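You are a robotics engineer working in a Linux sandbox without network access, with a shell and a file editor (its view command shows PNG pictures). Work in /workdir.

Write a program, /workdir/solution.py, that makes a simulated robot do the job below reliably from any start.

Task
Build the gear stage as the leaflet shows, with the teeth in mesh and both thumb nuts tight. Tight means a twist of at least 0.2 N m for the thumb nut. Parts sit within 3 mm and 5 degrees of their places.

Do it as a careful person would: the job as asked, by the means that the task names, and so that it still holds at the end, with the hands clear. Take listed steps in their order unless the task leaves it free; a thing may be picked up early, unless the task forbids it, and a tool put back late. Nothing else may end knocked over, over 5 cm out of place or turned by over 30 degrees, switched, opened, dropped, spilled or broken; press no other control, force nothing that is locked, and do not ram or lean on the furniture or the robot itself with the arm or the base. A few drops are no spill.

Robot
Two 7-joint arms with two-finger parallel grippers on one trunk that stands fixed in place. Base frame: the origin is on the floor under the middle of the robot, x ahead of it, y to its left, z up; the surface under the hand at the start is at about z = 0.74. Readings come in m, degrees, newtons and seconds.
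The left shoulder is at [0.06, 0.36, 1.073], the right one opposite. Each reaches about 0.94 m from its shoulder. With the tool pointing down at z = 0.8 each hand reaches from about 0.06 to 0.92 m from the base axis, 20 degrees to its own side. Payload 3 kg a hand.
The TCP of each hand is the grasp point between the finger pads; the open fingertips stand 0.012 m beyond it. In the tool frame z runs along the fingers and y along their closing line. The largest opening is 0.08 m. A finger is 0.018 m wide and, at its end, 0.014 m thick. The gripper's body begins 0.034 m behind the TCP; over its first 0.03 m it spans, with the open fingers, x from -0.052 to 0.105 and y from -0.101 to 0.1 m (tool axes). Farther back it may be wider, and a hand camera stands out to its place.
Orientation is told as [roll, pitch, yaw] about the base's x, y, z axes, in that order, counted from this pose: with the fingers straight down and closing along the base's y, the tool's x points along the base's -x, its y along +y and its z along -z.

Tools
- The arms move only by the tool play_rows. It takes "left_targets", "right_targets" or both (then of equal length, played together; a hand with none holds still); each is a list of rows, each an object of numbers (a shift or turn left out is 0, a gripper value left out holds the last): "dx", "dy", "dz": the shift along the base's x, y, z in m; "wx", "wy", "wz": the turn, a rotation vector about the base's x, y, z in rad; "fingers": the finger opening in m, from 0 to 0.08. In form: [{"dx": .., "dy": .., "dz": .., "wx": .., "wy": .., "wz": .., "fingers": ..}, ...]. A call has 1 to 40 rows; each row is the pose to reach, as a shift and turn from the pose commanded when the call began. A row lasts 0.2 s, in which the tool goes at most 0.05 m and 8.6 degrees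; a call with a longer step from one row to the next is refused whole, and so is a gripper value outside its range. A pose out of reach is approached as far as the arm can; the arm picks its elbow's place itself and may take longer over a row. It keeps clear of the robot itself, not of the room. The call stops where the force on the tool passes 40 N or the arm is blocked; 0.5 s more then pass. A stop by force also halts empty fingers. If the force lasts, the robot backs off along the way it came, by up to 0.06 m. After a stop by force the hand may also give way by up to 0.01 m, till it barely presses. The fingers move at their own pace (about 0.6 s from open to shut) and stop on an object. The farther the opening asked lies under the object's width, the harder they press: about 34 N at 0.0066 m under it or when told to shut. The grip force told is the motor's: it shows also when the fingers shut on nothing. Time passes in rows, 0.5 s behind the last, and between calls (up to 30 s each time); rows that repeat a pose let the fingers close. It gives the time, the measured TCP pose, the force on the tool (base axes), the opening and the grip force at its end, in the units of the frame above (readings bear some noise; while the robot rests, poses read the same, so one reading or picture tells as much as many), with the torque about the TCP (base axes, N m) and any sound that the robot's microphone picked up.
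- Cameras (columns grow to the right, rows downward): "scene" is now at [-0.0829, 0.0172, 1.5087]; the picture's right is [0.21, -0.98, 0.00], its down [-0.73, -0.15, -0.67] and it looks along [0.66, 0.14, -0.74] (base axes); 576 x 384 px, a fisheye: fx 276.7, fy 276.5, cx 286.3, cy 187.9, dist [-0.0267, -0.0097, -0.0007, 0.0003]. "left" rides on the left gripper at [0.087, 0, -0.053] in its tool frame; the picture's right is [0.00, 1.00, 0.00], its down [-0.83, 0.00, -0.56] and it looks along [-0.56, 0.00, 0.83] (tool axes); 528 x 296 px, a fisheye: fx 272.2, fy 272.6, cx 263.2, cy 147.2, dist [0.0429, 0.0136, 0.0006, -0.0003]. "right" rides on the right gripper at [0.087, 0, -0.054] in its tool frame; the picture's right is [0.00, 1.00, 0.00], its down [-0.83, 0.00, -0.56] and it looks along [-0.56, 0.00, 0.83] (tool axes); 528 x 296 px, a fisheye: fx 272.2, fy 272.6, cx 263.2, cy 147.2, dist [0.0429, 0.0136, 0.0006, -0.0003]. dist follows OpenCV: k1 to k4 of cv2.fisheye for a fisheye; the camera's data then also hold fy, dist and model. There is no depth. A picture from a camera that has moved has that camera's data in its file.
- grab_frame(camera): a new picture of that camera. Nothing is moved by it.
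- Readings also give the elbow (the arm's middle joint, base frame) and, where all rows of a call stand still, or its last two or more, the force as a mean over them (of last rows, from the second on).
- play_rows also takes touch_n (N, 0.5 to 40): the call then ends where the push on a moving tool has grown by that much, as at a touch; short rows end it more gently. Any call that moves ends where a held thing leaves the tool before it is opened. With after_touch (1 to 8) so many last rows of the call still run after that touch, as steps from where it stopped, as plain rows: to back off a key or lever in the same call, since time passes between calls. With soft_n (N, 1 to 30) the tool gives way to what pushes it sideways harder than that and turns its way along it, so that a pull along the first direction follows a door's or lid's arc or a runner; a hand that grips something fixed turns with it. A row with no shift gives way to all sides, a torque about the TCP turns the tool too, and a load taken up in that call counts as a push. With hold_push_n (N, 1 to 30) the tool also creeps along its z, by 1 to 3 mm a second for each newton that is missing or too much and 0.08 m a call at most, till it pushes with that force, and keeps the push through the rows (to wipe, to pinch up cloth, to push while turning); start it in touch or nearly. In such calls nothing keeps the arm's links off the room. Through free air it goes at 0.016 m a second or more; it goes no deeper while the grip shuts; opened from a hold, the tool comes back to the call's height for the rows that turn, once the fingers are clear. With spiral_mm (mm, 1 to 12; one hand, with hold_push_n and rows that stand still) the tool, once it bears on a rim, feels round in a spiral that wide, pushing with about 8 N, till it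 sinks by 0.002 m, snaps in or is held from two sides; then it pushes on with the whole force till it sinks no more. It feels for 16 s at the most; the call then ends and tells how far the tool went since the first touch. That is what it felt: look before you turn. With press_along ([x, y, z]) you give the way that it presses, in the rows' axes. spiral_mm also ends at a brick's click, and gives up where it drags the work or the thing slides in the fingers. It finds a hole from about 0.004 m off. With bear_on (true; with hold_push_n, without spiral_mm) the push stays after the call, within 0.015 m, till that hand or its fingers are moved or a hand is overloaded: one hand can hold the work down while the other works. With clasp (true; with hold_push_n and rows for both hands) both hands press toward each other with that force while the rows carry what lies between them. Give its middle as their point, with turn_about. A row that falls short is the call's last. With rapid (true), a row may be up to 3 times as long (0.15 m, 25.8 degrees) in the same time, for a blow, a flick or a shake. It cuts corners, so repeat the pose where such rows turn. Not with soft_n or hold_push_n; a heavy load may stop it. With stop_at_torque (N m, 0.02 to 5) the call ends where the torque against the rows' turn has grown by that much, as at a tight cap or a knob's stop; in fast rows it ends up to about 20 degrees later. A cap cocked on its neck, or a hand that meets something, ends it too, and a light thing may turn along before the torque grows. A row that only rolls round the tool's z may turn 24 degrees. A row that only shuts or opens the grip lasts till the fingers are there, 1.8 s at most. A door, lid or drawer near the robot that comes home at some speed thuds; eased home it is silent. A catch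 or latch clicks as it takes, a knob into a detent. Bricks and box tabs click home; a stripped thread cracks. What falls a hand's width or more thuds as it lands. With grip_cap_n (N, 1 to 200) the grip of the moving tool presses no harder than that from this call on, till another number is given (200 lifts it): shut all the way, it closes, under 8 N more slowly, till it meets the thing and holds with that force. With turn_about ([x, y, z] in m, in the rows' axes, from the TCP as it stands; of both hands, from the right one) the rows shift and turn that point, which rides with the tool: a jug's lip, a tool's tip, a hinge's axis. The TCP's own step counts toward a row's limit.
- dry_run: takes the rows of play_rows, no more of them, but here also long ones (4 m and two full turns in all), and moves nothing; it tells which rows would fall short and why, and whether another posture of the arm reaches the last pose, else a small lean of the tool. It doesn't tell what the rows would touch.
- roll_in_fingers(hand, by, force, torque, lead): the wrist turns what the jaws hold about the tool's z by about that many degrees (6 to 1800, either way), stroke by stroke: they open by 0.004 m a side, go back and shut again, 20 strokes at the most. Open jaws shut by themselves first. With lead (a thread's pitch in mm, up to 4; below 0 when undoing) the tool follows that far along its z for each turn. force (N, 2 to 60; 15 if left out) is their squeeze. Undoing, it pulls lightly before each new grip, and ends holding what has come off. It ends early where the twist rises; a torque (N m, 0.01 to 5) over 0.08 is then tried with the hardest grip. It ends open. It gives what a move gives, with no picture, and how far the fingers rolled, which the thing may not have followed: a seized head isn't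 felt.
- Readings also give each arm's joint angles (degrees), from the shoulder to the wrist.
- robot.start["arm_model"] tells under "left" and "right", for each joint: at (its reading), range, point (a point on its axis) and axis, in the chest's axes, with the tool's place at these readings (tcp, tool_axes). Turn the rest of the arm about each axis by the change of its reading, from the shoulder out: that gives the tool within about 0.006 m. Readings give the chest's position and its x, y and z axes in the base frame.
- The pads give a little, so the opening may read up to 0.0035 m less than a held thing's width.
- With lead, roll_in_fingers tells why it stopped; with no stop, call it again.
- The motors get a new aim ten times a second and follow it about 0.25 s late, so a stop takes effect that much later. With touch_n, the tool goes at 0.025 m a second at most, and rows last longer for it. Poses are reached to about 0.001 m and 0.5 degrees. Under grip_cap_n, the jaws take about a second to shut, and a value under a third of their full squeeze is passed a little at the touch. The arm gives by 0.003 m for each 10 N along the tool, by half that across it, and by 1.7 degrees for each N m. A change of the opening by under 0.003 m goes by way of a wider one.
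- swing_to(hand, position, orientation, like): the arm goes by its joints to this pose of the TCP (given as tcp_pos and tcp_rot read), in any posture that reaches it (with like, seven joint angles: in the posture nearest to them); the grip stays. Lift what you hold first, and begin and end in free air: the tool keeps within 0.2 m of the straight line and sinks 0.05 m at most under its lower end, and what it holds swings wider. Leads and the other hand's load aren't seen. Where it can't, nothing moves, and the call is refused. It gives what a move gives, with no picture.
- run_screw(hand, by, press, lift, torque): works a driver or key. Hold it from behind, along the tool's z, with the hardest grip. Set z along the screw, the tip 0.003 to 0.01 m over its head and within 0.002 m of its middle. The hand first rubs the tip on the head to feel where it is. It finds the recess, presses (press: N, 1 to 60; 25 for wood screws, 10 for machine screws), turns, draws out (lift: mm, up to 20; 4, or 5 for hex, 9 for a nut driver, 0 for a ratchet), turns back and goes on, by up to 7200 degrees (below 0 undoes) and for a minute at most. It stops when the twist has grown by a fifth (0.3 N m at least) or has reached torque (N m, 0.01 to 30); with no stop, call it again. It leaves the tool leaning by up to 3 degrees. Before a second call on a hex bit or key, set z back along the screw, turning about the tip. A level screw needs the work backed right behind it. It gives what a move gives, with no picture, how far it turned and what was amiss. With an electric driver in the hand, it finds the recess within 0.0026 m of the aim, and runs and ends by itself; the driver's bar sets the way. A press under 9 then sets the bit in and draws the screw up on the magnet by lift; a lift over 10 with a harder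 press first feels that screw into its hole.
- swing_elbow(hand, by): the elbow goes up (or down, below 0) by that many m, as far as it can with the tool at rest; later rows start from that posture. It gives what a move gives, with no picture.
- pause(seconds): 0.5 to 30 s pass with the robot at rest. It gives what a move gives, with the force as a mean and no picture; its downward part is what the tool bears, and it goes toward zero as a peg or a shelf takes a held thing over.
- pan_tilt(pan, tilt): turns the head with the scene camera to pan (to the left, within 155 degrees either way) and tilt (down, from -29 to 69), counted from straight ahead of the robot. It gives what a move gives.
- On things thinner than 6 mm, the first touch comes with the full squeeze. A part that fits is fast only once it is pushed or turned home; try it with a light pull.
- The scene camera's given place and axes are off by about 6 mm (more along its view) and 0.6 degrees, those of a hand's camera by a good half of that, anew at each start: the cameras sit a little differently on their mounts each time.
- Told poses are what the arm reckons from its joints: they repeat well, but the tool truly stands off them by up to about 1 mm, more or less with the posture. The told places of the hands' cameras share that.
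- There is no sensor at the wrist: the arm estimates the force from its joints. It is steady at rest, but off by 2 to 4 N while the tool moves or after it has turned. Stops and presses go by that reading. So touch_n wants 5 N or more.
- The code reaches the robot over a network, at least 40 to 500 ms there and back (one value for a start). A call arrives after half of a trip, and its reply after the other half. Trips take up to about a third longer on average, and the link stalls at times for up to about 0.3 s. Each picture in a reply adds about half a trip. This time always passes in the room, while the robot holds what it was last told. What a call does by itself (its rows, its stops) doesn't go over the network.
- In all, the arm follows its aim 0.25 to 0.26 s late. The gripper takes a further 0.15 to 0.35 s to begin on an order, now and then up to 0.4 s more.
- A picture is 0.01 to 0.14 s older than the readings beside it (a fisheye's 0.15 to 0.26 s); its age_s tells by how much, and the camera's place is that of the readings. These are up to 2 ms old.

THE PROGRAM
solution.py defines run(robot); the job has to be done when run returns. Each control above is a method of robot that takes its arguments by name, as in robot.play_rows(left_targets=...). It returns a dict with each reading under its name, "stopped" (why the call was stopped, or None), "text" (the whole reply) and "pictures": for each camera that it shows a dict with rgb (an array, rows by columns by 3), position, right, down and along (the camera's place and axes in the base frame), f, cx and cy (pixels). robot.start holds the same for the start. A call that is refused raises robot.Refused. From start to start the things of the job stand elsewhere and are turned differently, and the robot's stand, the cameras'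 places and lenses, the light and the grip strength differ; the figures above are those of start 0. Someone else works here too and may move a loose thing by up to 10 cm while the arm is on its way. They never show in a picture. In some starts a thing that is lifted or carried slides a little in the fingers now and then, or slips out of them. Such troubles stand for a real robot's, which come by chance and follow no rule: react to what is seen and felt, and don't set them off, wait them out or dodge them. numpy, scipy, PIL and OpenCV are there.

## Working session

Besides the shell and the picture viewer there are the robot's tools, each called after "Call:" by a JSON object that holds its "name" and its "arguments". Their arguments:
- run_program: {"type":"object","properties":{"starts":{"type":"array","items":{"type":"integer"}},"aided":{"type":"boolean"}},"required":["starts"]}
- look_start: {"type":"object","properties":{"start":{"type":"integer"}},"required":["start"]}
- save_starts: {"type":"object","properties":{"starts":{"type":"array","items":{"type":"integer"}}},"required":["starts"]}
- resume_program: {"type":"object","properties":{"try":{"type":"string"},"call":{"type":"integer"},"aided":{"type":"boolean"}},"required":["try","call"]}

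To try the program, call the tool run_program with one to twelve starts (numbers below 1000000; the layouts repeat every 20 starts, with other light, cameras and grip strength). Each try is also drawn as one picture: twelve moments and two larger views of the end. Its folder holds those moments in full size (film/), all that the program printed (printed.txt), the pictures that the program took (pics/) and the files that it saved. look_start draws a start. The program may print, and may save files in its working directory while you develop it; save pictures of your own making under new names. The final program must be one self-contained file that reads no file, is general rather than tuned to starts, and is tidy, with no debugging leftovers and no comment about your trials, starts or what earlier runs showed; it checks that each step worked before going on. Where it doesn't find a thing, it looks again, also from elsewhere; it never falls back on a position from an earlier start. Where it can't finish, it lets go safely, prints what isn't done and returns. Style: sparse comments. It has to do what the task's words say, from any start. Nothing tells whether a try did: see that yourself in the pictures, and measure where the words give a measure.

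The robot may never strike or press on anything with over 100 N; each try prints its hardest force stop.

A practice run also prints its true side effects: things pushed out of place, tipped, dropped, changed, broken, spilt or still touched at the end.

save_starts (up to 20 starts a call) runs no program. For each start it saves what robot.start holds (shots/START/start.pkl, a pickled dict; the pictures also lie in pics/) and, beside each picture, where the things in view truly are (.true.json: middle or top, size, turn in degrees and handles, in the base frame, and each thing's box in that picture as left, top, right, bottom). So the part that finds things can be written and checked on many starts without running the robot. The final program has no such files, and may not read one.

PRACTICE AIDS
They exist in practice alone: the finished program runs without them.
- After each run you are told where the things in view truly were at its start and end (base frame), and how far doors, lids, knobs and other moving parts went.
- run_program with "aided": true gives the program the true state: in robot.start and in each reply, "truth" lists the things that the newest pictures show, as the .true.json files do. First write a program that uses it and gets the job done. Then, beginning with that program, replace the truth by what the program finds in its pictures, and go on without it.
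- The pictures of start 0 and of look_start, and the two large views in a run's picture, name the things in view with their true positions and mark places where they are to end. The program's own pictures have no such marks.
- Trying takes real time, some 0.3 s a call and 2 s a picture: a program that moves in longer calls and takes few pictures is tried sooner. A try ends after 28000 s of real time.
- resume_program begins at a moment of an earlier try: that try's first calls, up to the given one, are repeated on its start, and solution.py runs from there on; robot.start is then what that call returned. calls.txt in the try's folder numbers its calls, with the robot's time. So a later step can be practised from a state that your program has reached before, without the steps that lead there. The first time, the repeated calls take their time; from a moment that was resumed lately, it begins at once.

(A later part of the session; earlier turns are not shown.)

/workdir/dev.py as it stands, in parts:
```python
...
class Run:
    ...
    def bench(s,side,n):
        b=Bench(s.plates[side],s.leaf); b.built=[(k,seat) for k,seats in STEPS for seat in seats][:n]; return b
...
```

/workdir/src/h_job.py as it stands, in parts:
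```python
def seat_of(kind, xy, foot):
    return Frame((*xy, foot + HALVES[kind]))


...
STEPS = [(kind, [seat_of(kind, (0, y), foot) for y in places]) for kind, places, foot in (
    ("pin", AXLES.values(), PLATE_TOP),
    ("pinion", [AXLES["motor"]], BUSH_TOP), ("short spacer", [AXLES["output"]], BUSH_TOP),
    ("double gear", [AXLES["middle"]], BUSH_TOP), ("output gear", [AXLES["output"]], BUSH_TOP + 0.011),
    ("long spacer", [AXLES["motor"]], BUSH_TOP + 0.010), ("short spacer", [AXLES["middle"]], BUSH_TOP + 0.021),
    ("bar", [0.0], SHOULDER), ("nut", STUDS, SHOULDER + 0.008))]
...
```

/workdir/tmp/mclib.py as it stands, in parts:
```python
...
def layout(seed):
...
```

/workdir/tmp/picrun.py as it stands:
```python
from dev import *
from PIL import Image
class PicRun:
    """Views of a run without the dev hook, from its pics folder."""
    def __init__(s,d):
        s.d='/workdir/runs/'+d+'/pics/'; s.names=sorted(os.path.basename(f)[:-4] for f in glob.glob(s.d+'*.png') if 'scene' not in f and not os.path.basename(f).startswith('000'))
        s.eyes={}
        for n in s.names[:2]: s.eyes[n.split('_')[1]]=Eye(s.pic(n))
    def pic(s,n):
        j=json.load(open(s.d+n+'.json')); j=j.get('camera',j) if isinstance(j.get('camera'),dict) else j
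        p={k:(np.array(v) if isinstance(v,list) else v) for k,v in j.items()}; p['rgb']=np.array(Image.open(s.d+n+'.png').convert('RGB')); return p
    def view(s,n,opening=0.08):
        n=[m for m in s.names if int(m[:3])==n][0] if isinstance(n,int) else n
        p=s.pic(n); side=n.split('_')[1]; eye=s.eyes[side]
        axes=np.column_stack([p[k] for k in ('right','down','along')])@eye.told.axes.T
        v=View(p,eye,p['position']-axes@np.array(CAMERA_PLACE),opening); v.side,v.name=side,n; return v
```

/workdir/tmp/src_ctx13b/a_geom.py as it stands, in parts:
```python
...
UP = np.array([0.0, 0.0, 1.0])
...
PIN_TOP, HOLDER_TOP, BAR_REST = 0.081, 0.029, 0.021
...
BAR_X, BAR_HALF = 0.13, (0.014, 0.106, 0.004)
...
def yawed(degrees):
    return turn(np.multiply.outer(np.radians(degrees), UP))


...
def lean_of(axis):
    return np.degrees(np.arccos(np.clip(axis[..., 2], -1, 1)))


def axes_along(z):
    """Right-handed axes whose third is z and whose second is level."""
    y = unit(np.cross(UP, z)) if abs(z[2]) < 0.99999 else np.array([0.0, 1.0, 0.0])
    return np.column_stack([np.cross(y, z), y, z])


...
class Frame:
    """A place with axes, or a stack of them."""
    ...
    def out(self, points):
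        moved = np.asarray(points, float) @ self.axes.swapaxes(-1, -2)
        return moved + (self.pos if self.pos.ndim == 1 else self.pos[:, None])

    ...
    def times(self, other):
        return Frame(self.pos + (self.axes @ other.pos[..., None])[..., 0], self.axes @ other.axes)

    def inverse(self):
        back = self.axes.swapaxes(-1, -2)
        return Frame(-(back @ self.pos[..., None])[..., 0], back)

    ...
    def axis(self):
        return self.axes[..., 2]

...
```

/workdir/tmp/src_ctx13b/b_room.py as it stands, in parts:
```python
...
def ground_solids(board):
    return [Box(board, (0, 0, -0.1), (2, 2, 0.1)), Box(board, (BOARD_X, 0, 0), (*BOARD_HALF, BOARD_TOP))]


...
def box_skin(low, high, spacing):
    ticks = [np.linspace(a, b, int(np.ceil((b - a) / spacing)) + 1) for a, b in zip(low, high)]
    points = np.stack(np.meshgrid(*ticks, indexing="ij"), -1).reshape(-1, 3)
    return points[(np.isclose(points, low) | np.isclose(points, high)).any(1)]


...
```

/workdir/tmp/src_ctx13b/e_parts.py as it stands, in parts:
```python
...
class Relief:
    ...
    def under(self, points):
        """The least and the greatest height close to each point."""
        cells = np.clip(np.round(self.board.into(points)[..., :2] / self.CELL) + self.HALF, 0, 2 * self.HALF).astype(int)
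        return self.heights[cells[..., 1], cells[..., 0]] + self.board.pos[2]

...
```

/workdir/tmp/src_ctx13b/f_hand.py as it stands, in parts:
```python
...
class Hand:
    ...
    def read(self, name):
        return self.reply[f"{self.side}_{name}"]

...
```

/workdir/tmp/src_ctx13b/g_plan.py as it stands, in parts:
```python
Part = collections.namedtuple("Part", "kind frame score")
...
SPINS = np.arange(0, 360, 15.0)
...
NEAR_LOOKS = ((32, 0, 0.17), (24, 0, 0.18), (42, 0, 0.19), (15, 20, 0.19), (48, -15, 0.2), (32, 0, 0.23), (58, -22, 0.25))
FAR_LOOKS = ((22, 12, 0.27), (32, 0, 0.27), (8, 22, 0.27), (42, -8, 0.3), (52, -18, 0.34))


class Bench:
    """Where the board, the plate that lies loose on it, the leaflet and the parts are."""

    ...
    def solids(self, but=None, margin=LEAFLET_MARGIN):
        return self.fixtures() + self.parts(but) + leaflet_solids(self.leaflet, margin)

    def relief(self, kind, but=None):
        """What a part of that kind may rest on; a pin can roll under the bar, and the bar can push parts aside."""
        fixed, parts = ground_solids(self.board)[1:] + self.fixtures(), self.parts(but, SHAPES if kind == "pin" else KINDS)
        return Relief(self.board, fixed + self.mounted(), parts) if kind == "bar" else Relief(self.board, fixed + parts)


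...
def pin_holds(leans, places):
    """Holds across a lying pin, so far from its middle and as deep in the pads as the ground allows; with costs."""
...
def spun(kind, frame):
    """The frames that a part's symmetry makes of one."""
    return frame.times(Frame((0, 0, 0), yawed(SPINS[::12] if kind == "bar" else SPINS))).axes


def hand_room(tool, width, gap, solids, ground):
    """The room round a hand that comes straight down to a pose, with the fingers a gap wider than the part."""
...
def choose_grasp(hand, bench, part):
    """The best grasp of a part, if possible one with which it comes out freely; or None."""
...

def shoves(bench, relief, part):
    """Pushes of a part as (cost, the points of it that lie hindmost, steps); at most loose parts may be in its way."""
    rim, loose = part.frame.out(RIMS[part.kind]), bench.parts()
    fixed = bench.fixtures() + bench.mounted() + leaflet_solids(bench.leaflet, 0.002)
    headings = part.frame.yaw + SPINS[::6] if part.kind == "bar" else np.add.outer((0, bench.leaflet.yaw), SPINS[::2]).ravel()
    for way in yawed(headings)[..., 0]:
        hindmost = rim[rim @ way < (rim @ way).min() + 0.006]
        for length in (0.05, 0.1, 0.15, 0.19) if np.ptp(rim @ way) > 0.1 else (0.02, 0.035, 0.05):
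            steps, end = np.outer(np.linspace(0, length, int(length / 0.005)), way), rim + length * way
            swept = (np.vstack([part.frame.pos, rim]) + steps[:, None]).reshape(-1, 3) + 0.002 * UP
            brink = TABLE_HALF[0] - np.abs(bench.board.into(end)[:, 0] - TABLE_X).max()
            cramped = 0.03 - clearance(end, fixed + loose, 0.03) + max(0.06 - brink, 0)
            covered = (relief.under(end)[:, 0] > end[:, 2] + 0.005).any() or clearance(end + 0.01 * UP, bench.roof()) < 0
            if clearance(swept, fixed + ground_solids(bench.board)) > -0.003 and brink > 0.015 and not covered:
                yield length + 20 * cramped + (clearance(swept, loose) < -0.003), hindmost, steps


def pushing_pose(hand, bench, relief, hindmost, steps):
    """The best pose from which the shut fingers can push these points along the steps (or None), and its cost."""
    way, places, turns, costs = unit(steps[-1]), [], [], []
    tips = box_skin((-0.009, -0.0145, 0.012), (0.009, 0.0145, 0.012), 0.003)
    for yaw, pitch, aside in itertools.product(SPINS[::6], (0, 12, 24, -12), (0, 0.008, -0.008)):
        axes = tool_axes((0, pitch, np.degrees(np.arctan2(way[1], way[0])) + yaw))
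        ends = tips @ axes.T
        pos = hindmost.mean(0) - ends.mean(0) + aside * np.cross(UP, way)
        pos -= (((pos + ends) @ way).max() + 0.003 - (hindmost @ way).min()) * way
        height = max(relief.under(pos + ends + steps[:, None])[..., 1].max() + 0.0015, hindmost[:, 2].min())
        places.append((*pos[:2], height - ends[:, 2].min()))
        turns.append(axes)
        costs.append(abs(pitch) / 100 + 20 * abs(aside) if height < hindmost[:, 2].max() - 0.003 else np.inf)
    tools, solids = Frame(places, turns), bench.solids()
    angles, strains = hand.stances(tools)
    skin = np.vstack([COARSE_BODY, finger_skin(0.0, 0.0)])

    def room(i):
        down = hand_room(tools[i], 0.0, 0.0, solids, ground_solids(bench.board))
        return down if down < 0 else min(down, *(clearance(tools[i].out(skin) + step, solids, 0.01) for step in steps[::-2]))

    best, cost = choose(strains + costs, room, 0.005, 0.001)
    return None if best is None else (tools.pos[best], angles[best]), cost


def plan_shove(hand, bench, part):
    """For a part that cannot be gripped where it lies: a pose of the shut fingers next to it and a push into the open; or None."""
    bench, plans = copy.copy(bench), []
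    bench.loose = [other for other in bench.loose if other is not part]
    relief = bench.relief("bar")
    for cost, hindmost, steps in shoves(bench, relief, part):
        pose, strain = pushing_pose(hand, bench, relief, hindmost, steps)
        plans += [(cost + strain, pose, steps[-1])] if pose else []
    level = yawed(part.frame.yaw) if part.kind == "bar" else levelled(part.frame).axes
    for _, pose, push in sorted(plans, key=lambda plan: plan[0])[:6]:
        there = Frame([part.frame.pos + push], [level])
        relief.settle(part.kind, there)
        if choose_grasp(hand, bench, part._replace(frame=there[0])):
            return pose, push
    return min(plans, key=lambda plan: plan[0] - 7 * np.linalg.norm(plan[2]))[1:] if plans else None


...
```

View /workdir/tmp/a.png

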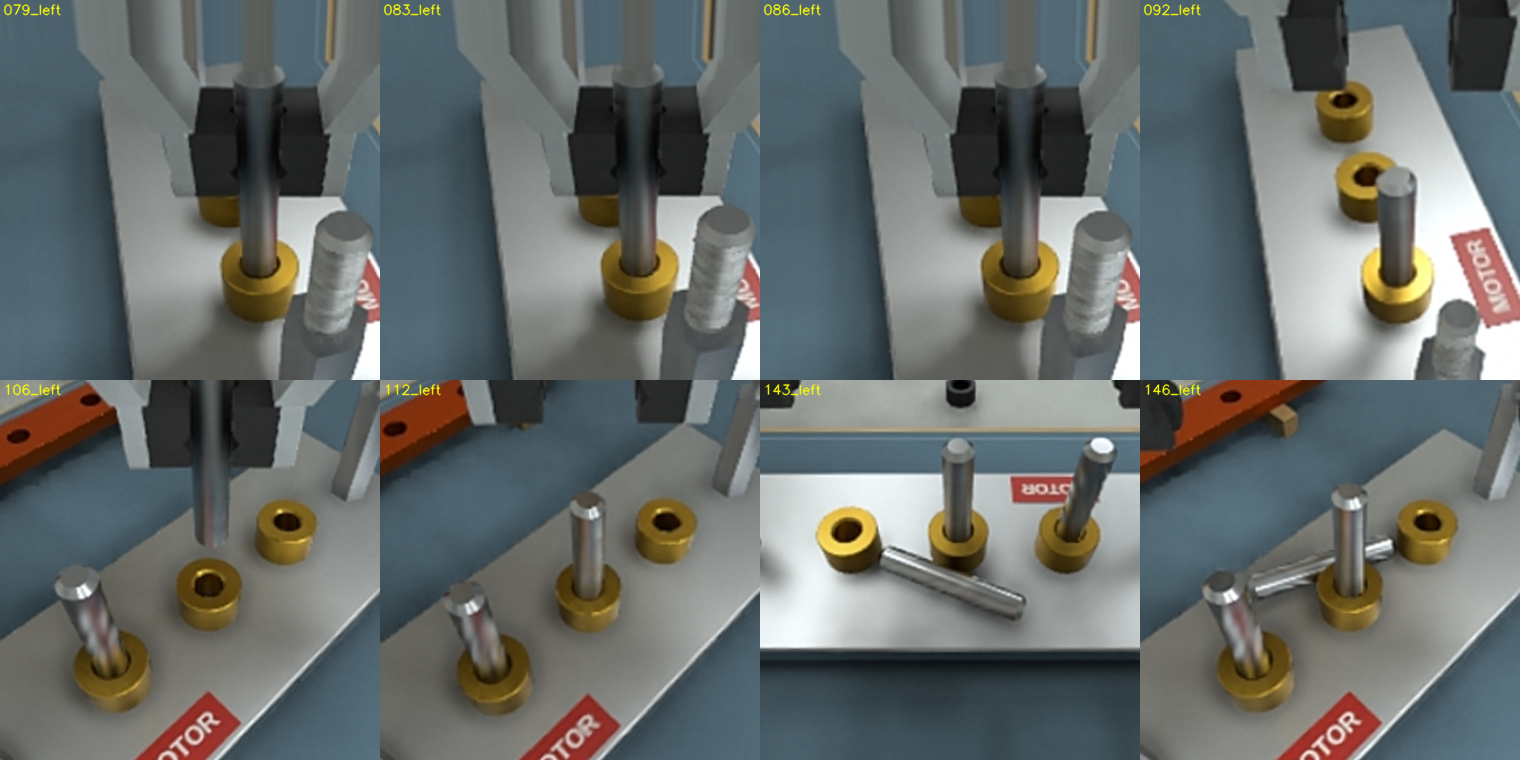

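```bash
cd /workdir && cat tmp/mcdrop.py; grep -n -A16 "^def finger_skin\|^def plate_solids\|^def box_skin\|^def clearance" solution.py; sed -n 623,657p solution.py; sed -n 779,797p solution.py; grep -n "^PLATE_\|^BUSH\|^PIN_TOP\|^BODY\|^COARSE" solution.py
```

```text
from mclib import *
ORDER=[(k,seat) for k,seats in STEPS for seat in seats]
def dropped(kind,B,rng):
    relief=B.relief(kind); solids=B.fixtures()+B.parts()+leaflet_solids(B.leaflet,0)
    ground=Relief(B.board,ground_solids(B.board)[1:]+B.fixtures()[:1])
    side={'short spacer':.5,'long spacer':.8,'nut':.4,'pin':1}.get(kind,0)
    while True:
        xy=B.board.pos[:2]+(rng.uniform(-.13,.24),rng.uniform(-.36,.36))
        if B.leaflet.into([*xy,.75])[0]>0 and abs(B.leaflet.into([*xy,.75])[1])<.23: continue
        if rng.random()<side:
            a=rng.uniform(0,6.28); axes=turn(UP*a)@turn((0,np.pi/2,0)); way=axes[:,1]
            def at(p):
                f=Frame([[*p,.8]],[axes]); ground.settle(kind,f); return f
            f=at(xy)
            if ground.unrest(kind,f)[0]>.001 or clearance(f[0].out(RIMS[kind]),solids[1:])<0: continue
            for _ in range(int(rng.uniform(0,80))):
                g=at(f.pos[0,:2]+way[:2]*.001)
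                if g.pos[0,2]>f.pos[0,2]+.001 or clearance(g[0].out(RIMS[kind]),solids[1:])<0 or clearance(g[0].out(RIMS[kind])+.0008*UP,solids[:1]+ground_solids(B.board)[1:])<0: break
                f=g
            if ground.unrest(kind,f)[0]>.001: continue
            return f[0]
        flip=rng.random()<.4 and len(SHAPES[kind][0])>1
        leans=[0]+list(range(2,60,2)); turns=[(180*flip+l,b) for l in leans for b in range(0,360,15)]
        axes=Rotation.from_euler('yz',turns,degrees=True).as_matrix()
        f=Frame(np.tile([*xy,0.8],(len(axes),1)),axes); ground.settle(kind,f); ok=ground.unrest(kind,f)<0.0012
        if not ok.any(): continue
        f=f[np.where(ok,f.pos[:,2]+1e-5*np.array(turns)[:,0],9).argmin()]
        if clearance(f.out(RIMS[kind]),solids[1:])>0: return f
def case(seed):
    F,B,kit,leaf=layout(seed//6); rng=np.random.default_rng(seed+10**6)
    n=rng.choice([0,1,2,3,4,4,5,6,7,7,8,8,10,11])
    for kind,seat in ORDER[:n+1]:
        part=next(p for p in B.loose if p.kind==kind); B.loose=[p for p in B.loose if p is not part]
    B.built=ORDER[:n]; part=Part(kind,dropped(kind,B,rng),1.); B.loose.append(part)
    return F,B,part,seat
if __name__=='__main__':
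    seeds=range(int(sys.argv[1]),int(sys.argv[2])) if len(sys.argv)==3 else map(int,sys.argv[2:])
    count=collections.Counter()
    for seed in seeds:
        F,B,part,seat=case(seed); kind=part.kind; res=[]
        first=F.handiest(part.frame.pos,B.plate.out(seat.pos)); t=time.process_time()
        for hand in sorted(F.hands,key=lambda h:h is not first):
            try: viewpoint(hand,B,part.frame.pos,NEAR_LOOKS,but=part)
            except Trouble: res.append('nolook'); continue
            g=choose_grasp(hand,B,part); res.append('ok %.1f'%g.cost if g else 'nograsp')
            if g: break
        count[kind]+=1; bad=not res[-1].startswith('ok')
        if len(res)>1 or len(sys.argv)!=3:
            rim=part.frame.out(RIMS[kind]); gaps=[clearance(rim+.001*UP,s,.1)*1e3 for s in (ground_solids(B.board)[1:],plate_solids(B.plate)[:1],plate_solids(B.plate)[1:]+B.mounted(),holder_solids(B.board),[s for p in B.loose[:-1] for s in solids_of(p.kind,p.frame)],leaflet_solids(B.leaflet,0))]
            print(seed,'FAIL' if bad else 'ok',kind,'rel',np.round(B.board.into(part.frame.pos)*1e3).astype(int),'lean %.0f'%lean_of(part.frame.axis),'board/plate/stage/hold/loose/leaf',np.round(gaps).astype(int),res,'%.0fs'%(time.process_time()-t),flush=True)
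    print(count)
161:def plate_solids(plate):
162-    solids = [Box(plate, (0, 0, PLATE_TOP / 2), (*PLATE_HALF, PLATE_TOP / 2))]
163-    solids += [Cylinder(plate, (0, y), 0.011, 0, BUSH_TOP) for y in AXLES.values()]
164-    return solids + [Cylinder(plate, (0, y), r, 0, top) for y in STUDS for r, top in ((0.008, SHOULDER), (0.004, STUD_TOP))]
165-
166-
167-def holder_solids(board):
168-    solids = [Cylinder(board, xy, 0.012, 0, HOLDER_TOP) for xy in HOLDERS]
169-    return solids + [Box(board, (BAR_X, y, BAR_REST / 2), (0.026, 0.005, BAR_REST / 2)) for y in (-0.06, 0.06)]
170-
171-
172-def ground_solids(board):
173-    return [Box(board, (0, 0, -0.1), (2, 2, 0.1)), Box(board, (BOARD_X, 0, 0), (*BOARD_HALF, BOARD_TOP))]
174-
175-
176-def leaflet_solids(leaflet, margin=LEAFLET_MARGIN):
177-    """The leaflet's frame lies on the middle of its lower edge, with x pointing behind it."""
--
183:def box_skin(low, high, spacing):
184-    ticks = [np.linspace(a, b, int(np.ceil((b - a) / spacing)) + 1) for a, b in zip(low, high)]
185-    points = np.stack(np.meshgrid(*ticks, indexing="ij"), -1).reshape(-1, 3)
186-    return points[(np.isclose(points, low) | np.isclose(points, high)).any(1)]
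187-
188-
189-def round_skin(radius, bottom, top, spacing):
190-    a = np.linspace(0, 2 * np.pi, int(2 * np.pi * radius / spacing) + 4)
191-    z = np.linspace(bottom, top, int((top - bottom) / spacing) + 2)
192-    return np.array([(radius * np.cos(t), radius * np.sin(t), h) for t in a for h in z])
193-
194-
195-def body_skin(spacing):
196-    """Points on the gripper's body, its camera and the wrist, in the tool frame."""
197-    camera = box_skin((-0.0135, -0.021, -0.0135), (0.0135, 0.021, 0.0135), spacing) @ turn((0, np.radians(-34), 0)).T
198-    lump = box_skin((0.0, -0.025, -0.16), (0.10, 0.025, -0.112), 0.015) @ yawed(135).T
199-    return np.vstack([
--
208:def finger_skin(narrow, wide):
209-    """Points on the room that the fingers sweep between two openings."""
210-    a, b = narrow / 2, wide / 2
211-    one = np.vstack([box_skin((-0.009, a, -0.009), (0.009, b + 0.0145, 0.012), 0.003),
212-                     box_skin((-0.0105, a + 0.004, -0.022), (0.0105, b + 0.021, -0.011), 0.004),
213-                     box_skin((-0.0105, a + 0.004, -0.037), (0.0105, b + 0.027, -0.022), 0.004)])
214-    return np.vstack([one, one * (1, -1, 1)])
215-
216-
217-BODY, COARSE_BODY = body_skin(0.004), body_skin(0.008)
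218-
219-
220:def clearance(points, solids, enough=0.05):
221-    middle = points.mean(0)
222-    spread = np.linalg.norm(points - middle, axis=1).max()
223-    near = [s for s in solids if s.distance(middle) < spread + enough]
224-    return min([enough] + [s.distance(points).min() for s in near])
225-
226-
227-class View:
228-    """A hand camera's picture, straightened, with the direction of its edges as doubled angles."""
229-
230-    FOCAL, SIZE = 300.0, (840, 480)
231-    CENTRE = np.array(SIZE) / 2
232-
233-    def __init__(self, picture, eye, tcp, opening):
234-        axes = np.column_stack([picture[k] for k in ("right", "down", "along")])
235-        self.eye, self.tool = eye, Frame(tcp, Rotation.from_matrix(axes @ eye.told.axes.T).as_matrix())
236-        self.image = cv2.remap(picture["rgb"], *eye.maps, cv2.INTER_CUBIC, borderMode=cv2.BORDER_REPLICATE)
class Relief:
    """The heights of the known things over the table, to tell where a part can rest; props may have been pushed away."""

    CELL, HALF = 0.002, 300

    def __init__(self, board, solids, props=()):
        self.board = board
        least, near = self.drawn(solids), np.ones((3, 3))
        self.heights = np.dstack([cv2.erode(least, near), cv2.dilate(np.maximum(least, self.drawn(props)), near)])

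    def drawn(self, solids):
        heights = np.zeros((2 * self.HALF + 1,) * 2, np.float32)
        for solid in solids:
            points = self.board.into(solid.corners())
            outline = cv2.convexHull(np.round(points[:, :2] / self.CELL + self.HALF).astype(np.int32))
            heights = np.maximum(heights, cv2.fillConvexPoly(np.zeros_like(heights), outline, float(points[:, 2].max())))
        return heights

    def under(self, points):
        """The least and the greatest height close to each point."""
        cells = np.clip(np.round(self.board.into(points)[..., :2] / self.CELL) + self.HALF, 0, 2 * self.HALF).astype(int)
        return self.heights[cells[..., 1], cells[..., 0]] + self.board.pos[2]

    def settle(self, kind, frames):
        rim = frames.out(RIMS[kind])
        frames.pos[:, 2] += (self.under(rim)[..., 0] - rim[..., 2]).max(1)

    def unrest(self, kind, frames):
        """How far a part at each frame sinks into something, or lacks support on some side of its middle."""
        rim = frames.out(RIMS[kind])
        gaps = rim[..., 2:] - self.under(rim)
        on_side = (rim - frames.pos[:, None])[..., :2] @ circle(1.0, sides=8).T > -0.003
        return np.maximum(-gaps[..., 0].min(1), np.where(on_side, gaps[..., 1:], 1.0).min(1).max(1))


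def levelled(frame):
    """The frame tipped till its axis is upright, level or upside down, whichever is nearest."""
    lean = lean_of(frame.axis)
    return frame.nudged([0, 0, 0, *(np.radians(90 * round(lean / 90) - lean) * unit(np.cross(UP, frame.axis)))])


def rested(kind, frame, relief):
    """The frame levelled, if the part can rest that way where it lies."""
    if kind == "bar" or len(SHAPES[kind][0]) == 1:
        frame = Frame(frame.pos, frame.axes @ TOOL_DOWN) if frame.axis[2] < 0 else frame
    even = levelled(frame)[None]
    off = np.linalg.norm(even.axis - frame.axis)
    relief.settle(kind, even)
    fits = off * SIZES[kind] < 0.003 and off < 0.2
    return even[0] if fits and abs(even.pos[0, 2] - frame.pos[2]) < 0.004 and relief.unrest(kind, even)[0] < 0.001 else frame


PARKING, PARKED_JOINTS = (0.35, 0.75, 1.06), [-15, -12, -37, 131, -9, 59, -47]

18:PIN_TOP, HOLDER_TOP, BAR_REST = 0.081, 0.029, 0.021
217:BODY, COARSE_BODY = body_skin(0.004), body_skin(0.008)
471:PLATE_PROBES = board_probes(PLATE_HALF, (0, 0), (0.012, 0.022), (-0.004,))
```

```bash
cd /workdir && export PYTHONPATH=$PYTHONPATH:.:tmp; cat > tmp/t180b.py <<'E'
from mclib import *
from picrun import PicRun
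F,B,kit,leaf=layout(0)
B.board=B.plate=Frame((0.405,-0.03,0.74)); B.leaflet=Frame((0.737-0.0965+0.0,-0.019,0.74)); 
B.loose=[Part('bar',B.board.times(seat_of('bar',(BAR_X,0),BAR_REST)),1.)]
B.built=[('pin',s) for s in STEPS[0][1][:2]]
def pin(x,y,a): return Part('pin',Frame((x,y,0.768),axes_along(np.array([np.cos(np.radians(a)),np.sin(np.radians(a)),0]))),1.)
if __name__=='__main__':
  for x,y,a in ((.422,-.033,67),(.4212,-.033,69),(.4225,-.033,67)):
    part=pin(x,y,a); B.loose[1:]=[part]
    for hand in F.hands:
        g=choose_grasp(hand,B,part); print(hand.side,'grasp',g and (g.cost,g.pose))
        C=copy.copy(B); C.loose=B.loose[:1]; rel=C.relief('bar')
        for cost,hind,steps in shoves(C,rel,part): print('   shove',np.round(steps[-1]*1e3),round(cost,2),pushing_pose(hand,C,rel,hind,steps)[1])
    # room at the free end
    for along in (.021,.024,.027,.030):
        holds,_=pin_holds((90,),(along,)); out=[]
        for h in holds[:1]:
            for sign in (1,-1):
                end=Frame(part.frame.pos,axes_along(sign*part.frame.axis)); T=Frame(part.frame.pos,spun('pin',end)).times(h.frame.inverse())
                T=T[lean_of(-T.axis)<31]
                out.append([[round(1e3*hand_room(T[i],h.width,gap,B.solids(part),ground_solids(B.board)),1) for i in range(len(T.pos))] for gap in (.007,.004)])
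        print(along,out)
E
time python3 tmp/t180b.py
```

```text
left grasp None
   shove [20.  0.  0.] 0.62 inf
   shove [35.  0.  0.] 0.64 inf
   shove [50.  0.  0.] 0.45 inf
   shove [17. 10.  0.] 0.62 inf
   shove [30. 17.  0.] 0.64 inf
   shove [43. 25.  0.] 0.57 inf
   shove [10. 17.  0.] 0.62 inf
   shove [18. 30.  0.] 0.64 inf
   shove [25. 43.  0.] 0.65 inf
   shove [ 10. -17.   0.] 0.62 inf
   shove [ 17. -10.   0.] 0.62 inf
   shove [ 30. -18.   0.] 0.64 inf
   shove [ 43. -25.   0.] 0.57 inf
   shove [20.  0.  0.] 0.62 inf
   shove [35.  0.  0.] 0.64 inf
   shove [50.  0.  0.] 0.45 inf
   shove [17. 10.  0.] 0.62 inf
   shove [30. 17.  0.] 0.64 inf
   shove [43. 25.  0.] 0.57 inf
   shove [10. 17.  0.] 0.62 inf
   shove [18. 30.  0.] 0.64 inf
   shove [25. 43.  0.] 0.65 inf
   shove [ 10. -17.   0.] 0.62 inf
   shove [ 17. -10.   0.] 0.62 inf
   shove [ 30. -18.   0.] 0.64 inf
   shove [ 43. -25.   0.] 0.57 inf
right grasp None
   shove [20.  0.  0.] 0.62 inf
   shove [35.  0.  0.] 0.64 inf
   shove [50.  0.  0.] 0.45 inf
   shove [17. 10.  0.] 0.62 inf
   shove [30. 17.  0.] 0.64 inf
   shove [43. 25.  0.] 0.57 inf
   shove [10. 17.  0.] 0.62 inf
   shove [18. 30.  0.] 0.64 inf
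   shove [25. 43.  0.] 0.65 inf
   shove [ 10. -17.   0.] 0.62 inf
   shove [ 17. -10.   0.] 0.62 inf
   shove [ 30. -18.   0.] 0.64 inf
   shove [ 43. -25.   0.] 0.57 inf
   shove [20.  0.  0.] 0.62 inf
   shove [35.  0.  0.] 0.64 inf
   shove [50.  0.  0.] 0.45 inf
   shove [17. 10.  0.] 0.62 inf
   shove [30. 17.  0.] 0.64 inf
   shove [43. 25.  0.] 0.57 inf
   shove [10. 17.  0.] 0.62 inf
   shove [18. 30.  0.] 0.64 inf
   shove [25. 43.  0.] 0.65 inf
   shove [ 10. -17.   0.] 0.62 inf
   shove [ 17. -10.   0.] 0.62 inf
   shove [ 30. -18.   0.] 0.64 inf
   shove [ 43. -25.   0.] 0.57 inf
0.021 [[[np.float64(-4.2), np.float64(-3.5), np.float64(-7.1), np.float64(-10.1), np.float64(-5.0)], [np.float64(-4.2), np.float64(-3.9), np.float64(-7.3), np.float64(-9.4), np.float64(-4.6)]], [[np.float64(-3.5), np.float64(-5.0), np.float64(-10.1), np.float64(-10.1), np.float64(-5.0)], [np.float64(-3.5), np.float64(-4.6), np.float64(-9.4), np.float64(-9.4), np.float64(-4.6)]]]
0.024 [[[np.float64(-3.9), np.float64(-3.5), np.float64(-7.1), np.float64(-10.1), np.float64(-5.0)], [np.float64(-4.2), np.float64(-3.5), np.float64(-6.6), np.float64(-9.4), np.float64(-4.7)]], [[np.float64(-2.8), np.float64(-5.0), np.float64(-10.1), np.float64(-10.1), np.float64(-5.0)], [np.float64(-2.8), np.float64(-4.6), np.float64(-9.4), np.float64(-9.4), np.float64(-4.6)]]]
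0.027 [[[np.float64(-3.3), np.float64(-3.5), np.float64(-6.3), np.float64(-10.1), np.float64(-5.0)], [np.float64(-3.9), np.float64(-3.2), np.float64(-6.6), np.float64(-9.4), np.float64(-4.6)]], [[np.float64(-3.4), np.float64(-5.0), np.float64(-10.1), np.float64(-10.1), np.float64(-5.0)], [np.float64(-3.4), np.float64(-4.6), np.float64(-9.4), np.float64(-9.4), np.float64(-4.6)]]]
0.03 [[[np.float64(-3.6), np.float64(-2.7), np.float64(-5.6), np.float64(-10.1), np.float64(-5.0)], [np.float64(-3.6), np.float64(-3.2), np.float64(-6.0), np.float64(-9.4), np.float64(-4.6)]], [[np.float64(-5.2), np.float64(-6.1), np.float64(-10.1), np.float64(-10.1), np.float64(-5.7)], [np.float64(-5.2), np.float64(-6.1), np.float64(-9.4), np.float64(-9.4), np.float64(-5.7)]]]
left grasp None
   shove [20.  0.  0.] 0.62 inf
   shove [35.  0.  0.] 0.64 inf
   shove [50.  0.  0.] 0.45 inf
   shove [17. 10.  0.] 0.62 inf
   shove [30. 17.  0.] 0.64 inf
   shove [43. 25.  0.] 0.57 inf
   shove [10. 17.  0.] 0.62 inf
   shove [18. 30.  0.] 0.64 inf
   shove [25. 43.  0.] 0.65 inf
   shove [ 17. -10.   0.] 0.62 inf
   shove [ 30. -18.   0.] 0.64 inf
   shove [ 43. -25.   0.] 0.57 inf
   shove [20.  0.  0.] 0.62 inf
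   shove [35.  0.  0.] 0.64 inf
   shove [50.  0.  0.] 0.45 inf
   shove [17. 10.  0.] 0.62 inf
   shove [30. 17.  0.] 0.64 inf
   shove [43. 25.  0.] 0.57 inf
   shove [10. 17.  0.] 0.62 inf
   shove [18. 30.  0.] 0.64 inf
   shove [25. 43.  0.] 0.65 inf
   shove [ 17. -10.   0.] 0.62 inf
   shove [ 30. -18.   0.] 0.64 inf
   shove [ 43. -25.   0.] 0.57 inf
right grasp None
   shove [20.  0.  0.] 0.62 inf
   shove [35.  0.  0.] 0.64 inf
   shove [50.  0.  0.] 0.45 inf
   shove [17. 10.  0.] 0.62 inf
   shove [30. 17.  0.] 0.64 inf
   shove [43. 25.  0.] 0.57 inf
   shove [10. 17.  0.] 0.62 inf
   shove [18. 30.  0.] 0.64 inf
   shove [25. 43.  0.] 0.65 inf
   shove [ 17. -10.   0.] 0.62 inf
   shove [ 30. -18.   0.] 0.64 inf
   shove [ 43. -25.   0.] 0.57 inf
   shove [20.  0.  0.] 0.62 inf
   shove [35.  0.  0.] 0.64 inf
   shove [50.  0.  0.] 0.45 inf
   shove [17. 10.  0.] 0.62 inf
   shove [30. 17.  0.] 0.64 inf
   shove [43. 25.  0.] 0.57 inf
   shove [10. 17.  0.] 0.62 inf
   shove [18. 30.  0.] 0.64 inf
   shove [25. 43.  0.] 0.65 inf
   shove [ 17. -10.   0.] 0.62 inf
   shove [ 30. -18.   0.] 0.64 inf
   shove [ 43. -25.   0.] 0.57 inf
0.021 [[[np.float64(-3.3), np.float64(-4.2), np.float64(-7.3), np.float64(-10.1), np.float64(-5.0)], [np.float64(-3.3), np.float64(-3.9), np.float64(-8.0), np.float64(-9.4), np.float64(-4.6)]], [[np.float64(-3.2), np.float64(-5.0), np.float64(-10.1), np.float64(-10.1), np.float64(-5.0)], [np.float64(-3.2), np.float64(-4.6), np.float64(-9.4), np.float64(-9.4), np.float64(-4.6)]]]
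0.024 [[[np.float64(-3.2), np.float64(-3.5), np.float64(-7.1), np.float64(-10.1), np.float64(-5.0)], [np.float64(-3.1), np.float64(-3.9), np.float64(-7.2), np.float64(-9.4), np.float64(-4.6)]], [[np.float64(-2.9), np.float64(-5.0), np.float64(-10.1), np.float64(-10.1), np.float64(-5.0)], [np.float64(-2.9), np.float64(-4.6), np.float64(-9.4), np.float64(-9.4), np.float64(-4.6)]]]
0.027 [[[np.float64(-3.6), np.float64(-3.5), np.float64(-7.1), np.float64(-10.1), np.float64(-5.0)], [np.float64(-3.5), np.float64(-3.5), np.float64(-6.6), np.float64(-9.4), np.float64(-4.6)]], [[np.float64(-3.7), np.float64(-5.0), np.float64(-10.1), np.float64(-10.1), np.float64(-5.0)], [np.float64(-3.7), np.float64(-4.6), np.float64(-9.4), np.float64(-9.4), np.float64(-4.6)]]]
0.03 [[[np.float64(-4.1), np.float64(-3.5), np.float64(-6.5), np.float64(-10.1), np.float64(-5.0)], [np.float64(-3.9), np.float64(-3.2), np.float64(-6.6), np.float64(-9.4), np.float64(-4.6)]], [[np.float64(-6.0), np.float64(-6.9), np.float64(-10.1), np.float64(-10.1), np.float64(-6.0)], [np.float64(-6.0), np.float64(-6.9), np.float64(-9.4), np.float64(-9.4), np.float64(-6.0)]]]
left grasp None
   shove [20.  0.  0.] 0.62 inf
   shove [35.  0.  0.] 0.64 inf
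   shove [50.  0.  0.] 0.44 inf
   shove [17. 10.  0.] 0.62 inf
   shove [30. 17.  0.] 0.64 inf
   shove [43. 25.  0.] 0.56 inf
   shove [10. 17.  0.] 0.62 inf
   shove [18. 30.  0.] 0.64 inf
   shove [25. 43.  0.] 0.65 inf
   shove [ 10. -17.   0.] 0.62 inf
   shove [ 18. -30.   0.] 0.64 inf
   shove [ 25. -43.   0.] 0.65 inf
   shove [ 17. -10.   0.] 0.62 inf
   shove [ 30. -18.   0.] 0.64 inf
   shove [ 43. -25.   0.] 0.56 inf
   shove [20.  0.  0.] 0.62 inf
   shove [35.  0.  0.] 0.64 inf
   shove [50.  0.  0.] 0.44 inf
   shove [17. 10.  0.] 0.62 inf
   shove [30. 17.  0.] 0.64 inf
   shove [43. 25.  0.] 0.56 inf
   shove [10. 17.  0.] 0.62 inf
   shove [18. 30.  0.] 0.64 inf
   shove [25. 43.  0.] 0.65 inf
   shove [ 10. -17.   0.] 0.62 inf
   shove [ 18. -30.   0.] 0.64 inf
   shove [ 25. -43.   0.] 0.65 inf
   shove [ 17. -10.   0.] 0.62 inf
   shove [ 30. -18.   0.] 0.64 inf
   shove [ 43. -25.   0.] 0.56 inf
right grasp None
   shove [20.  0.  0.] 0.62 inf
   shove [35.  0.  0.] 0.64 inf
   shove [50.  0.  0.] 0.44 inf
   shove [17. 10.  0.] 0.62 inf
   shove [30. 17.  0.] 0.64 inf
   shove [43. 25.  0.] 0.56 inf
   shove [10. 17.  0.] 0.62 inf
   shove [18. 30.  0.] 0.64 inf
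   shove [25. 43.  0.] 0.65 inf
   shove [ 10. -17.   0.] 0.62 inf
   shove [ 18. -30.   0.] 0.64 inf
   shove [ 25. -43.   0.] 0.65 inf
   shove [ 17. -10.   0.] 0.62 inf
   shove [ 30. -18.   0.] 0.64 inf
   shove [ 43. -25.   0.] 0.56 inf
   shove [20.  0.  0.] 0.62 inf
   shove [35.  0.  0.] 0.64 inf
   shove [50.  0.  0.] 0.44 inf
   shove [17. 10.  0.] 0.62 inf
   shove [30. 17.  0.] 0.64 inf
   shove [43. 25.  0.] 0.56 inf
   shove [10. 17.  0.] 0.62 inf
   shove [18. 30.  0.] 0.64 inf
   shove [25. 43.  0.] 0.65 inf
   shove [ 10. -17.   0.] 0.62 inf
   shove [ 18. -30.   0.] 0.64 inf
   shove [ 25. -43.   0.] 0.65 inf
   shove [ 17. -10.   0.] 0.62 inf
   shove [ 30. -18.   0.] 0.64 inf
   shove [ 43. -25.   0.] 0.56 inf
0.021 [[[np.float64(-4.5), np.float64(-3.5), np.float64(-7.1), np.float64(-10.1), np.float64(-5.0)], [np.float64(-4.5), np.float64(-3.9), np.float64(-6.8), np.float64(-9.4), np.float64(-4.6)]], [[np.float64(-3.7), np.float64(-5.0), np.float64(-10.1), np.float64(-10.1), np.float64(-5.0)], [np.float64(-3.7), np.float64(-4.6), np.float64(-9.4), np.float64(-9.4), np.float64(-4.6)]]]
0.024 [[[np.float64(-4.3), np.float64(-3.5), np.float64(-7.0), np.float64(-10.1), np.float64(-5.0)], [np.float64(-4.7), np.float64(-3.2), np.float64(-6.6), np.float64(-9.4), np.float64(-4.9)]], [[np.float64(-2.9), np.float64(-5.0), np.float64(-10.1), np.float64(-10.1), np.float64(-5.0)], [np.float64(-2.9), np.float64(-4.6), np.float64(-9.4), np.float64(-9.4), np.float64(-4.6)]]]
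0.027 [[[np.float64(-3.4), np.float64(-3.4), np.float64(-5.8), np.float64(-10.1), np.float64(-5.0)], [np.float64(-4.3), np.float64(-3.2), np.float64(-6.6), np.float64(-9.4), np.float64(-4.6)]], [[np.float64(-3.8), np.float64(-5.0), np.float64(-10.1), np.float64(-10.1), np.float64(-5.0)], [np.float64(-3.8), np.float64(-4.6), np.float64(-9.4), np.float64(-9.4), np.float64(-4.6)]]]
0.03 [[[np.float64(-3.6), np.float64(-2.7), np.float64(-5.6), np.float64(-10.1), np.float64(-5.0)], [np.float64(-3.9), np.float64(-3.1), np.float64(-5.5), np.float64(-9.4), np.float64(-4.6)]], [[np.float64(-5.4), np.float64(-6.3), np.float64(-10.1), np.float64(-10.1), np.float64(-5.9)], [np.float64(-5.4), np.float64(-6.3), np.float64(-9.4), np.float64(-9.4), np.float64(-5.9)]]]
real	0m6.840s
user	0m6.779s
sys	0m0.081s
```

```bash
cd /workdir && export PYTHONPATH=$PYTHONPATH:.:tmp; cp -r src tmp/src_v4; python3 - <<'E'
p='src/g_plan.py'; s=open(p).read()
def rep(a,b):
    global s
    assert s.count(a)==1,a
    s=s.replace(a,b)
rep('''FAR_LOOKS = ((22, 12, 0.27), (32, 0, 0.27), (8, 22, 0.27), (42, -8, 0.3), (52, -18, 0.34))
''','''FAR_LOOKS = ((22, 12, 0.27), (32, 0, 0.27), (8, 22, 0.27), (42, -8, 0.3), (52, -18, 0.34))

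# Pushing fingers as (pitches, shifts aside): squarely behind a part, or reaching over one that is hemmed in.
PUSHERS = (((0, 12, 24, -12), (0, 0.008, -0.008)), ((24, 34, 44, -24), np.arange(-0.035, 0.036, 0.005)))
''')
rep('''def shoves(bench, relief, part):
    """Pushes of a part as (cost, the points of it that lie hindmost, steps); at most loose parts may be in its way."""
''','''def shoves(bench, relief, part, headings):
    """Pushes of a part as (cost, the points of it that lie hindmost, steps); at most loose parts may be in its way."""
''')
rep('''    headings = part.frame.yaw + SPINS[::6] if part.kind == "bar" else np.add.outer((0, bench.leaflet.yaw), SPINS[::2]).ravel()
    for way in yawed(headings)[..., 0]:
''','''    for way in yawed(headings)[..., 0]:
''')
rep("def pushing_pose(hand, bench, relief, hindmost, steps):","def pushing_pose(hand, bench, relief, hindmost, steps, pusher):")
rep("itertools.product(SPINS[::6], (0, 12, 24, -12), (0, 0.008, -0.008)):","itertools.product(SPINS[::6], *pusher):")
rep('''        height = max(relief.under(pos + ends + steps[:, None])[..., 1].max() + 0.0015, hindmost[:, 2].min())
''','''        ground = relief.under(pos + ends + steps[:, None])[..., 1] - (ends[:, 2] - ends[:, 2].min())
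        height = max(ground.max() + 0.0015, hindmost[:, 2].min())
        overlap = np.abs((hindmost - pos - ends.mean(0)) @ np.cross(UP, way)).min() < 0.004
''')
rep("if height < hindmost[:, 2].max() - 0.003 else np.inf)","if overlap and height < hindmost[:, 2].max() - 0.003 else np.inf)")
rep('''    for cost, hindmost, steps in shoves(bench, relief, part):
        pose, strain = pushing_pose(hand, bench, relief, hindmost, steps)
        plans += [(cost + strain, pose, steps[-1])] if pose else []
''','''    usual = part.frame.yaw + SPINS[::6] if part.kind == "bar" else np.add.outer((0, bench.leaflet.yaw), SPINS[::2]).ravel()
    own = np.degrees(np.arctan2(part.frame.axis[1], part.frame.axis[0])) + SPINS[::3]
    for headings, pusher in zip((usual, own), PUSHERS):
        for cost, hindmost, steps in () if plans else shoves(bench, relief, part, headings):
            pose, strain = pushing_pose(hand, bench, relief, hindmost, steps, pusher)
            plans += [(cost + strain, pose, steps[-1])] if pose else []
''')
open(p,'w').write(s)
E
./build.sh final; cat > tmp/t180c.py <<'E'
from t180b import *
for x,y,a in ((.422,-.033,67),(.4212,-.033,69),(.4225,-.033,67),(.421,-.03,90),(.421,-.03,80),(.389,-.033,113),(.422,-.027,113),(.405,-.009,0),(.412,-.051,10)):
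    part=pin(x,y,a); B.loose[1:]=[part]
    for hand in F.hands:
        t=time.process_time(); g=choose_grasp(hand,B,part); p=None if g else plan_shove(hand,B,part)
        print((x,y,a),hand.side,'grasp' if g else p and (np.round(p[0][0],4).tolist(),np.round(p[0][1]).tolist(),np.round(p[1]*1e3).tolist()),'%.1fs'%(time.process_time()-t),flush=True)
E
time python3 tmp/t180c.py; cat d_pinsonly.py
```

```text
1979 solution.py
(0.422, -0.033, 67) left ([0.4278, -0.0029, 0.783], [0.0, 44.0, -23.0], [46.0, -20.0, 0.0]) 2.5s
(0.422, -0.033, 67) right ([0.4278, -0.0029, 0.783], [0.0, 44.0, -23.0], [46.0, -20.0, 0.0]) 2.5s
(0.4212, -0.033, 69) left ([0.426, -0.0027, 0.785], [-0.0, 44.0, -21.0], [47.0, -18.0, 0.0]) 2.9s
(0.4212, -0.033, 69) right ([0.426, -0.0027, 0.785], [-0.0, 44.0, -21.0], [47.0, -18.0, 0.0]) 3.0s
(0.4225, -0.033, 67) left ([0.4283, -0.0029, 0.783], [0.0, 44.0, -23.0], [46.0, -20.0, 0.0]) 2.7s
(0.4225, -0.033, 67) right ([0.4283, -0.0029, 0.783], [0.0, 44.0, -23.0], [46.0, -20.0, 0.0]) 2.7s
(0.421, -0.03, 90) left ([0.4315, 0.0165, 0.7781], [-0.0, 12.0, -0.0], [-0.0, -50.0, 0.0]) 11.9s
(0.421, -0.03, 90) right ([0.4315, -0.0765, 0.7781], [-0.0, 12.0, -0.0], [0.0, 50.0, 0.0]) 13.7s
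(0.421, -0.03, 80) left None 1.1s
(0.421, -0.03, 80) right None 1.5s
(0.389, -0.033, 113) left ([0.3832, -0.0029, 0.783], [0.0, 44.0, -157.0], [-18.0, -8.0, 0.0]) 2.4s
(0.389, -0.033, 113) right ([0.3832, -0.0029, 0.783], [0.0, 44.0, 203.0], [-18.0, -8.0, 0.0]) 5.9s
(0.422, -0.027, 113) left grasp 1.4s
(0.422, -0.027, 113) right grasp 0.8s
(0.405, -0.009, 0) left grasp 1.3s
(0.405, -0.009, 0) right grasp 1.4s
(0.412, -0.051, 10) left grasp 0.7s
(0.412, -0.051, 10) right grasp 0.8s

_install = Builder.install
def install(s, kind, seats):
    if kind != 'pin': raise Stuck('(test ends after the pins)')
    return _install(s, kind, seats)
Builder.install = install
_uncover = Builder.uncover
def uncover(s, kind):
    log('UNCOVER', kind); print('(uncover %s)' % kind); return _uncover(s, kind)
Builder.uncover = uncover
real	1m1.267s
user	0m59.781s
sys	0m0.233s
```

```bash
cd /workdir && export PYTHONPATH=$PYTHONPATH:.:tmp; python3 - <<'E'
p='src/g_plan.py'; s=open(p).read()
def rep(a,b):
    global s
    assert s.count(a)==1,a
    s=s.replace(a,b)
rep('''        overlap = np.abs((hindmost - pos - ends.mean(0)) @ np.cross(UP, way)).min() < 0.004
''','''        overlap = (np.ptp(ends @ across) + np.ptp(hindmost @ across)) / 2 - abs(aside)
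''')
rep("if overlap and height <","if overlap > 0.005 and height <")
rep("aside * np.cross(UP, way)","aside * across")
rep('''    tips = box_skin((-0.009, -0.0145, 0.012), (0.009, 0.0145, 0.012), 0.003)
''','''    tips, across = box_skin((-0.009, -0.0145, 0.012), (0.009, 0.0145, 0.012), 0.003), np.cross(UP, way)
''')
open(p,'w').write(s)
E
./build.sh d_pinsonly.py; cat > tmp/t180c.py <<'E'
from t180b import *
for x,y,a in ((.422,-.033,67),(.4215,-.033,72),(.4215,-.033,76),(.4213,-.03,80),(.4213,-.03,85),(.4213,-.04,84),(.4213,-.02,84),(.421,-.009,90),(.421,-.051,90),(.4213,-.072,80),(.4213,.012,80),(.4213,.033,84)):
    part=pin(x,y,a); B.loose[1:]=[part]
    for hand in F.hands[:1]:
        t=time.process_time(); g=choose_grasp(hand,B,part); p=None if g else plan_shove(hand,B,part)
        print((x,y,a),hand.side,'grasp' if g else p and (np.round(p[0][0],4).tolist(),np.round(p[0][1]).tolist(),np.round(p[1]*1e3).tolist()),'%.1fs'%(time.process_time()-t),flush=True)
E
nohup python3 tmp/t180c.py > tmp/t180c.txt 2>&1 & sleep 8; cat tmp/t180c.txt
```

```text
2065 solution.py
(0.422, -0.033, 67) left ([0.4278, -0.0029, 0.783], [0.0, 44.0, -23.0], [46.0, -20.0, 0.0]) 2.5s
(0.4215, -0.033, 72) left None 1.0s
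(0.4215, -0.033, 76) left None 0.9s
(0.4213, -0.03, 80) left None 0.9s
```

Call:
{"name": "resume_program", "arguments": {"try": "057_start180", "call": 146}}

```text
start 180: the program ran to its end; ended at 1525 s after 707 calls; force stops 0; side effects: none; picture: runs/059_start180/film.png
truly, at the start (base frame, m): axle pin middle [0.54, 0.14, 0.778], turned -90.0 degrees; axle pin middle [0.54, 0.19, 0.778], turned -90.0 degrees; axle pin middle [0.54, 0.24, 0.778], turned -90.0 degrees; brass pinion middle [0.351, 0.28, 0.754], turned 139.0 degrees; double gear middle [0.421, 0.201, 0.759], turned 89.0 degrees; output gear middle [0.307, -0.209, 0.758], turned -9.0 degrees; short spacer middle [0.282, -0.028, 0.745], turned 114.0 degrees; short spacer middle [0.613, -0.109, 0.745], turned -48.0 degrees; long spacer middle [0.506, 0.152, 0.76], turned -91.0 degrees; bridge bar middle [0.535, -0.03, 0.765], turned -90.0 degrees; thumb nut middle [0.545, -0.168, 0.757], turned 46.0 degrees; thumb nut middle [0.46, -0.336, 0.757], turned 81.0 degrees; gear stage leaflet middle [0.737, -0.019, 0.873], turned -90.0 degrees; gear kit board middle [0.455, -0.03, 0.754], turned -90.0 degrees; gear plate middle [0.405, -0.03, 0.79], turned -90.0 degrees
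truly, at the end (base frame, m): axle pin middle [0.405, 0.012, 0.792], turned -90.0 degrees; axle pin middle [0.405, -0.03, 0.792], turned -120.0 degrees; axle pin middle [0.405, -0.073, 0.792], turned 55.0 degrees; brass pinion middle [0.351, 0.28, 0.754], turned 139.0 degrees; double gear middle [0.421, 0.201, 0.759], turned 89.0 degrees; output gear middle [0.307, -0.209, 0.758], turned -9.0 degrees; short spacer middle [0.613, -0.109, 0.745], turned -48.0 degrees; long spacer middle [0.506, 0.152, 0.76], turned -91.0 degrees; bridge bar middle [0.535, -0.03, 0.765], turned -90.0 degrees; thumb nut middle [0.545, -0.168, 0.757], turned 46.0 degrees; thumb nut middle [0.46, -0.336, 0.757], turned 81.0 degrees
pin: the pin is not in the fingers
pin: the pin is not in the fingers
Stopped: (test ends after the pins). Not in place: pinion, short spacer, double gear, output gear, long spacer, short spacer, bar, nut, nut.
t 1525 calls 707 pics 233 cpu 235 mem 618
```

```bash
cd /workdir && cat tmp/t180c.txt; ls runs | tail -2
```

```text
(0.422, -0.033, 67) left ([0.4278, -0.0029, 0.783], [0.0, 44.0, -23.0], [46.0, -20.0, 0.0]) 2.5s
(0.4215, -0.033, 72) left None 1.0s
(0.4215, -0.033, 76) left None 0.9s
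(0.4213, -0.03, 80) left None 0.9s
(0.4213, -0.03, 85) left ([0.4343, 0.0168, 0.7781], [-0.0, 12.0, 0.0], [-0.0, -50.0, 0.0]) 11.1s
(0.4213, -0.04, 84) left ([0.4348, 0.0069, 0.7781], [-0.0, 12.0, 0.0], [-0.0, -50.0, 0.0]) 9.0s
(0.4213, -0.02, 84) left ([0.4348, 0.0269, 0.7781], [-0.0, 12.0, -0.0], [-0.0, -50.0, 0.0]) 7.7s
(0.421, -0.009, 90) left ([0.4315, 0.0375, 0.7781], [-0.0, 12.0, -0.0], [-0.0, -20.0, 0.0]) 7.8s
(0.421, -0.051, 90) left ([0.4315, -0.0045, 0.7781], [-0.0, 12.0, -0.0], [-0.0, -20.0, 0.0]) 4.9s
(0.4213, -0.072, 80) left ([0.4368, -0.025, 0.7781], [-0.0, 12.0, -0.0], [-0.0, -35.0, 0.0]) 5.9s
(0.4213, 0.012, 80) left None 0.9s
(0.4213, 0.033, 84) left ([0.4292, 0.0799, 0.7791], [0.0, 24.0, -0.0], [-0.0, -20.0, 0.0]) 3.8s
058_start185
059_start180
```

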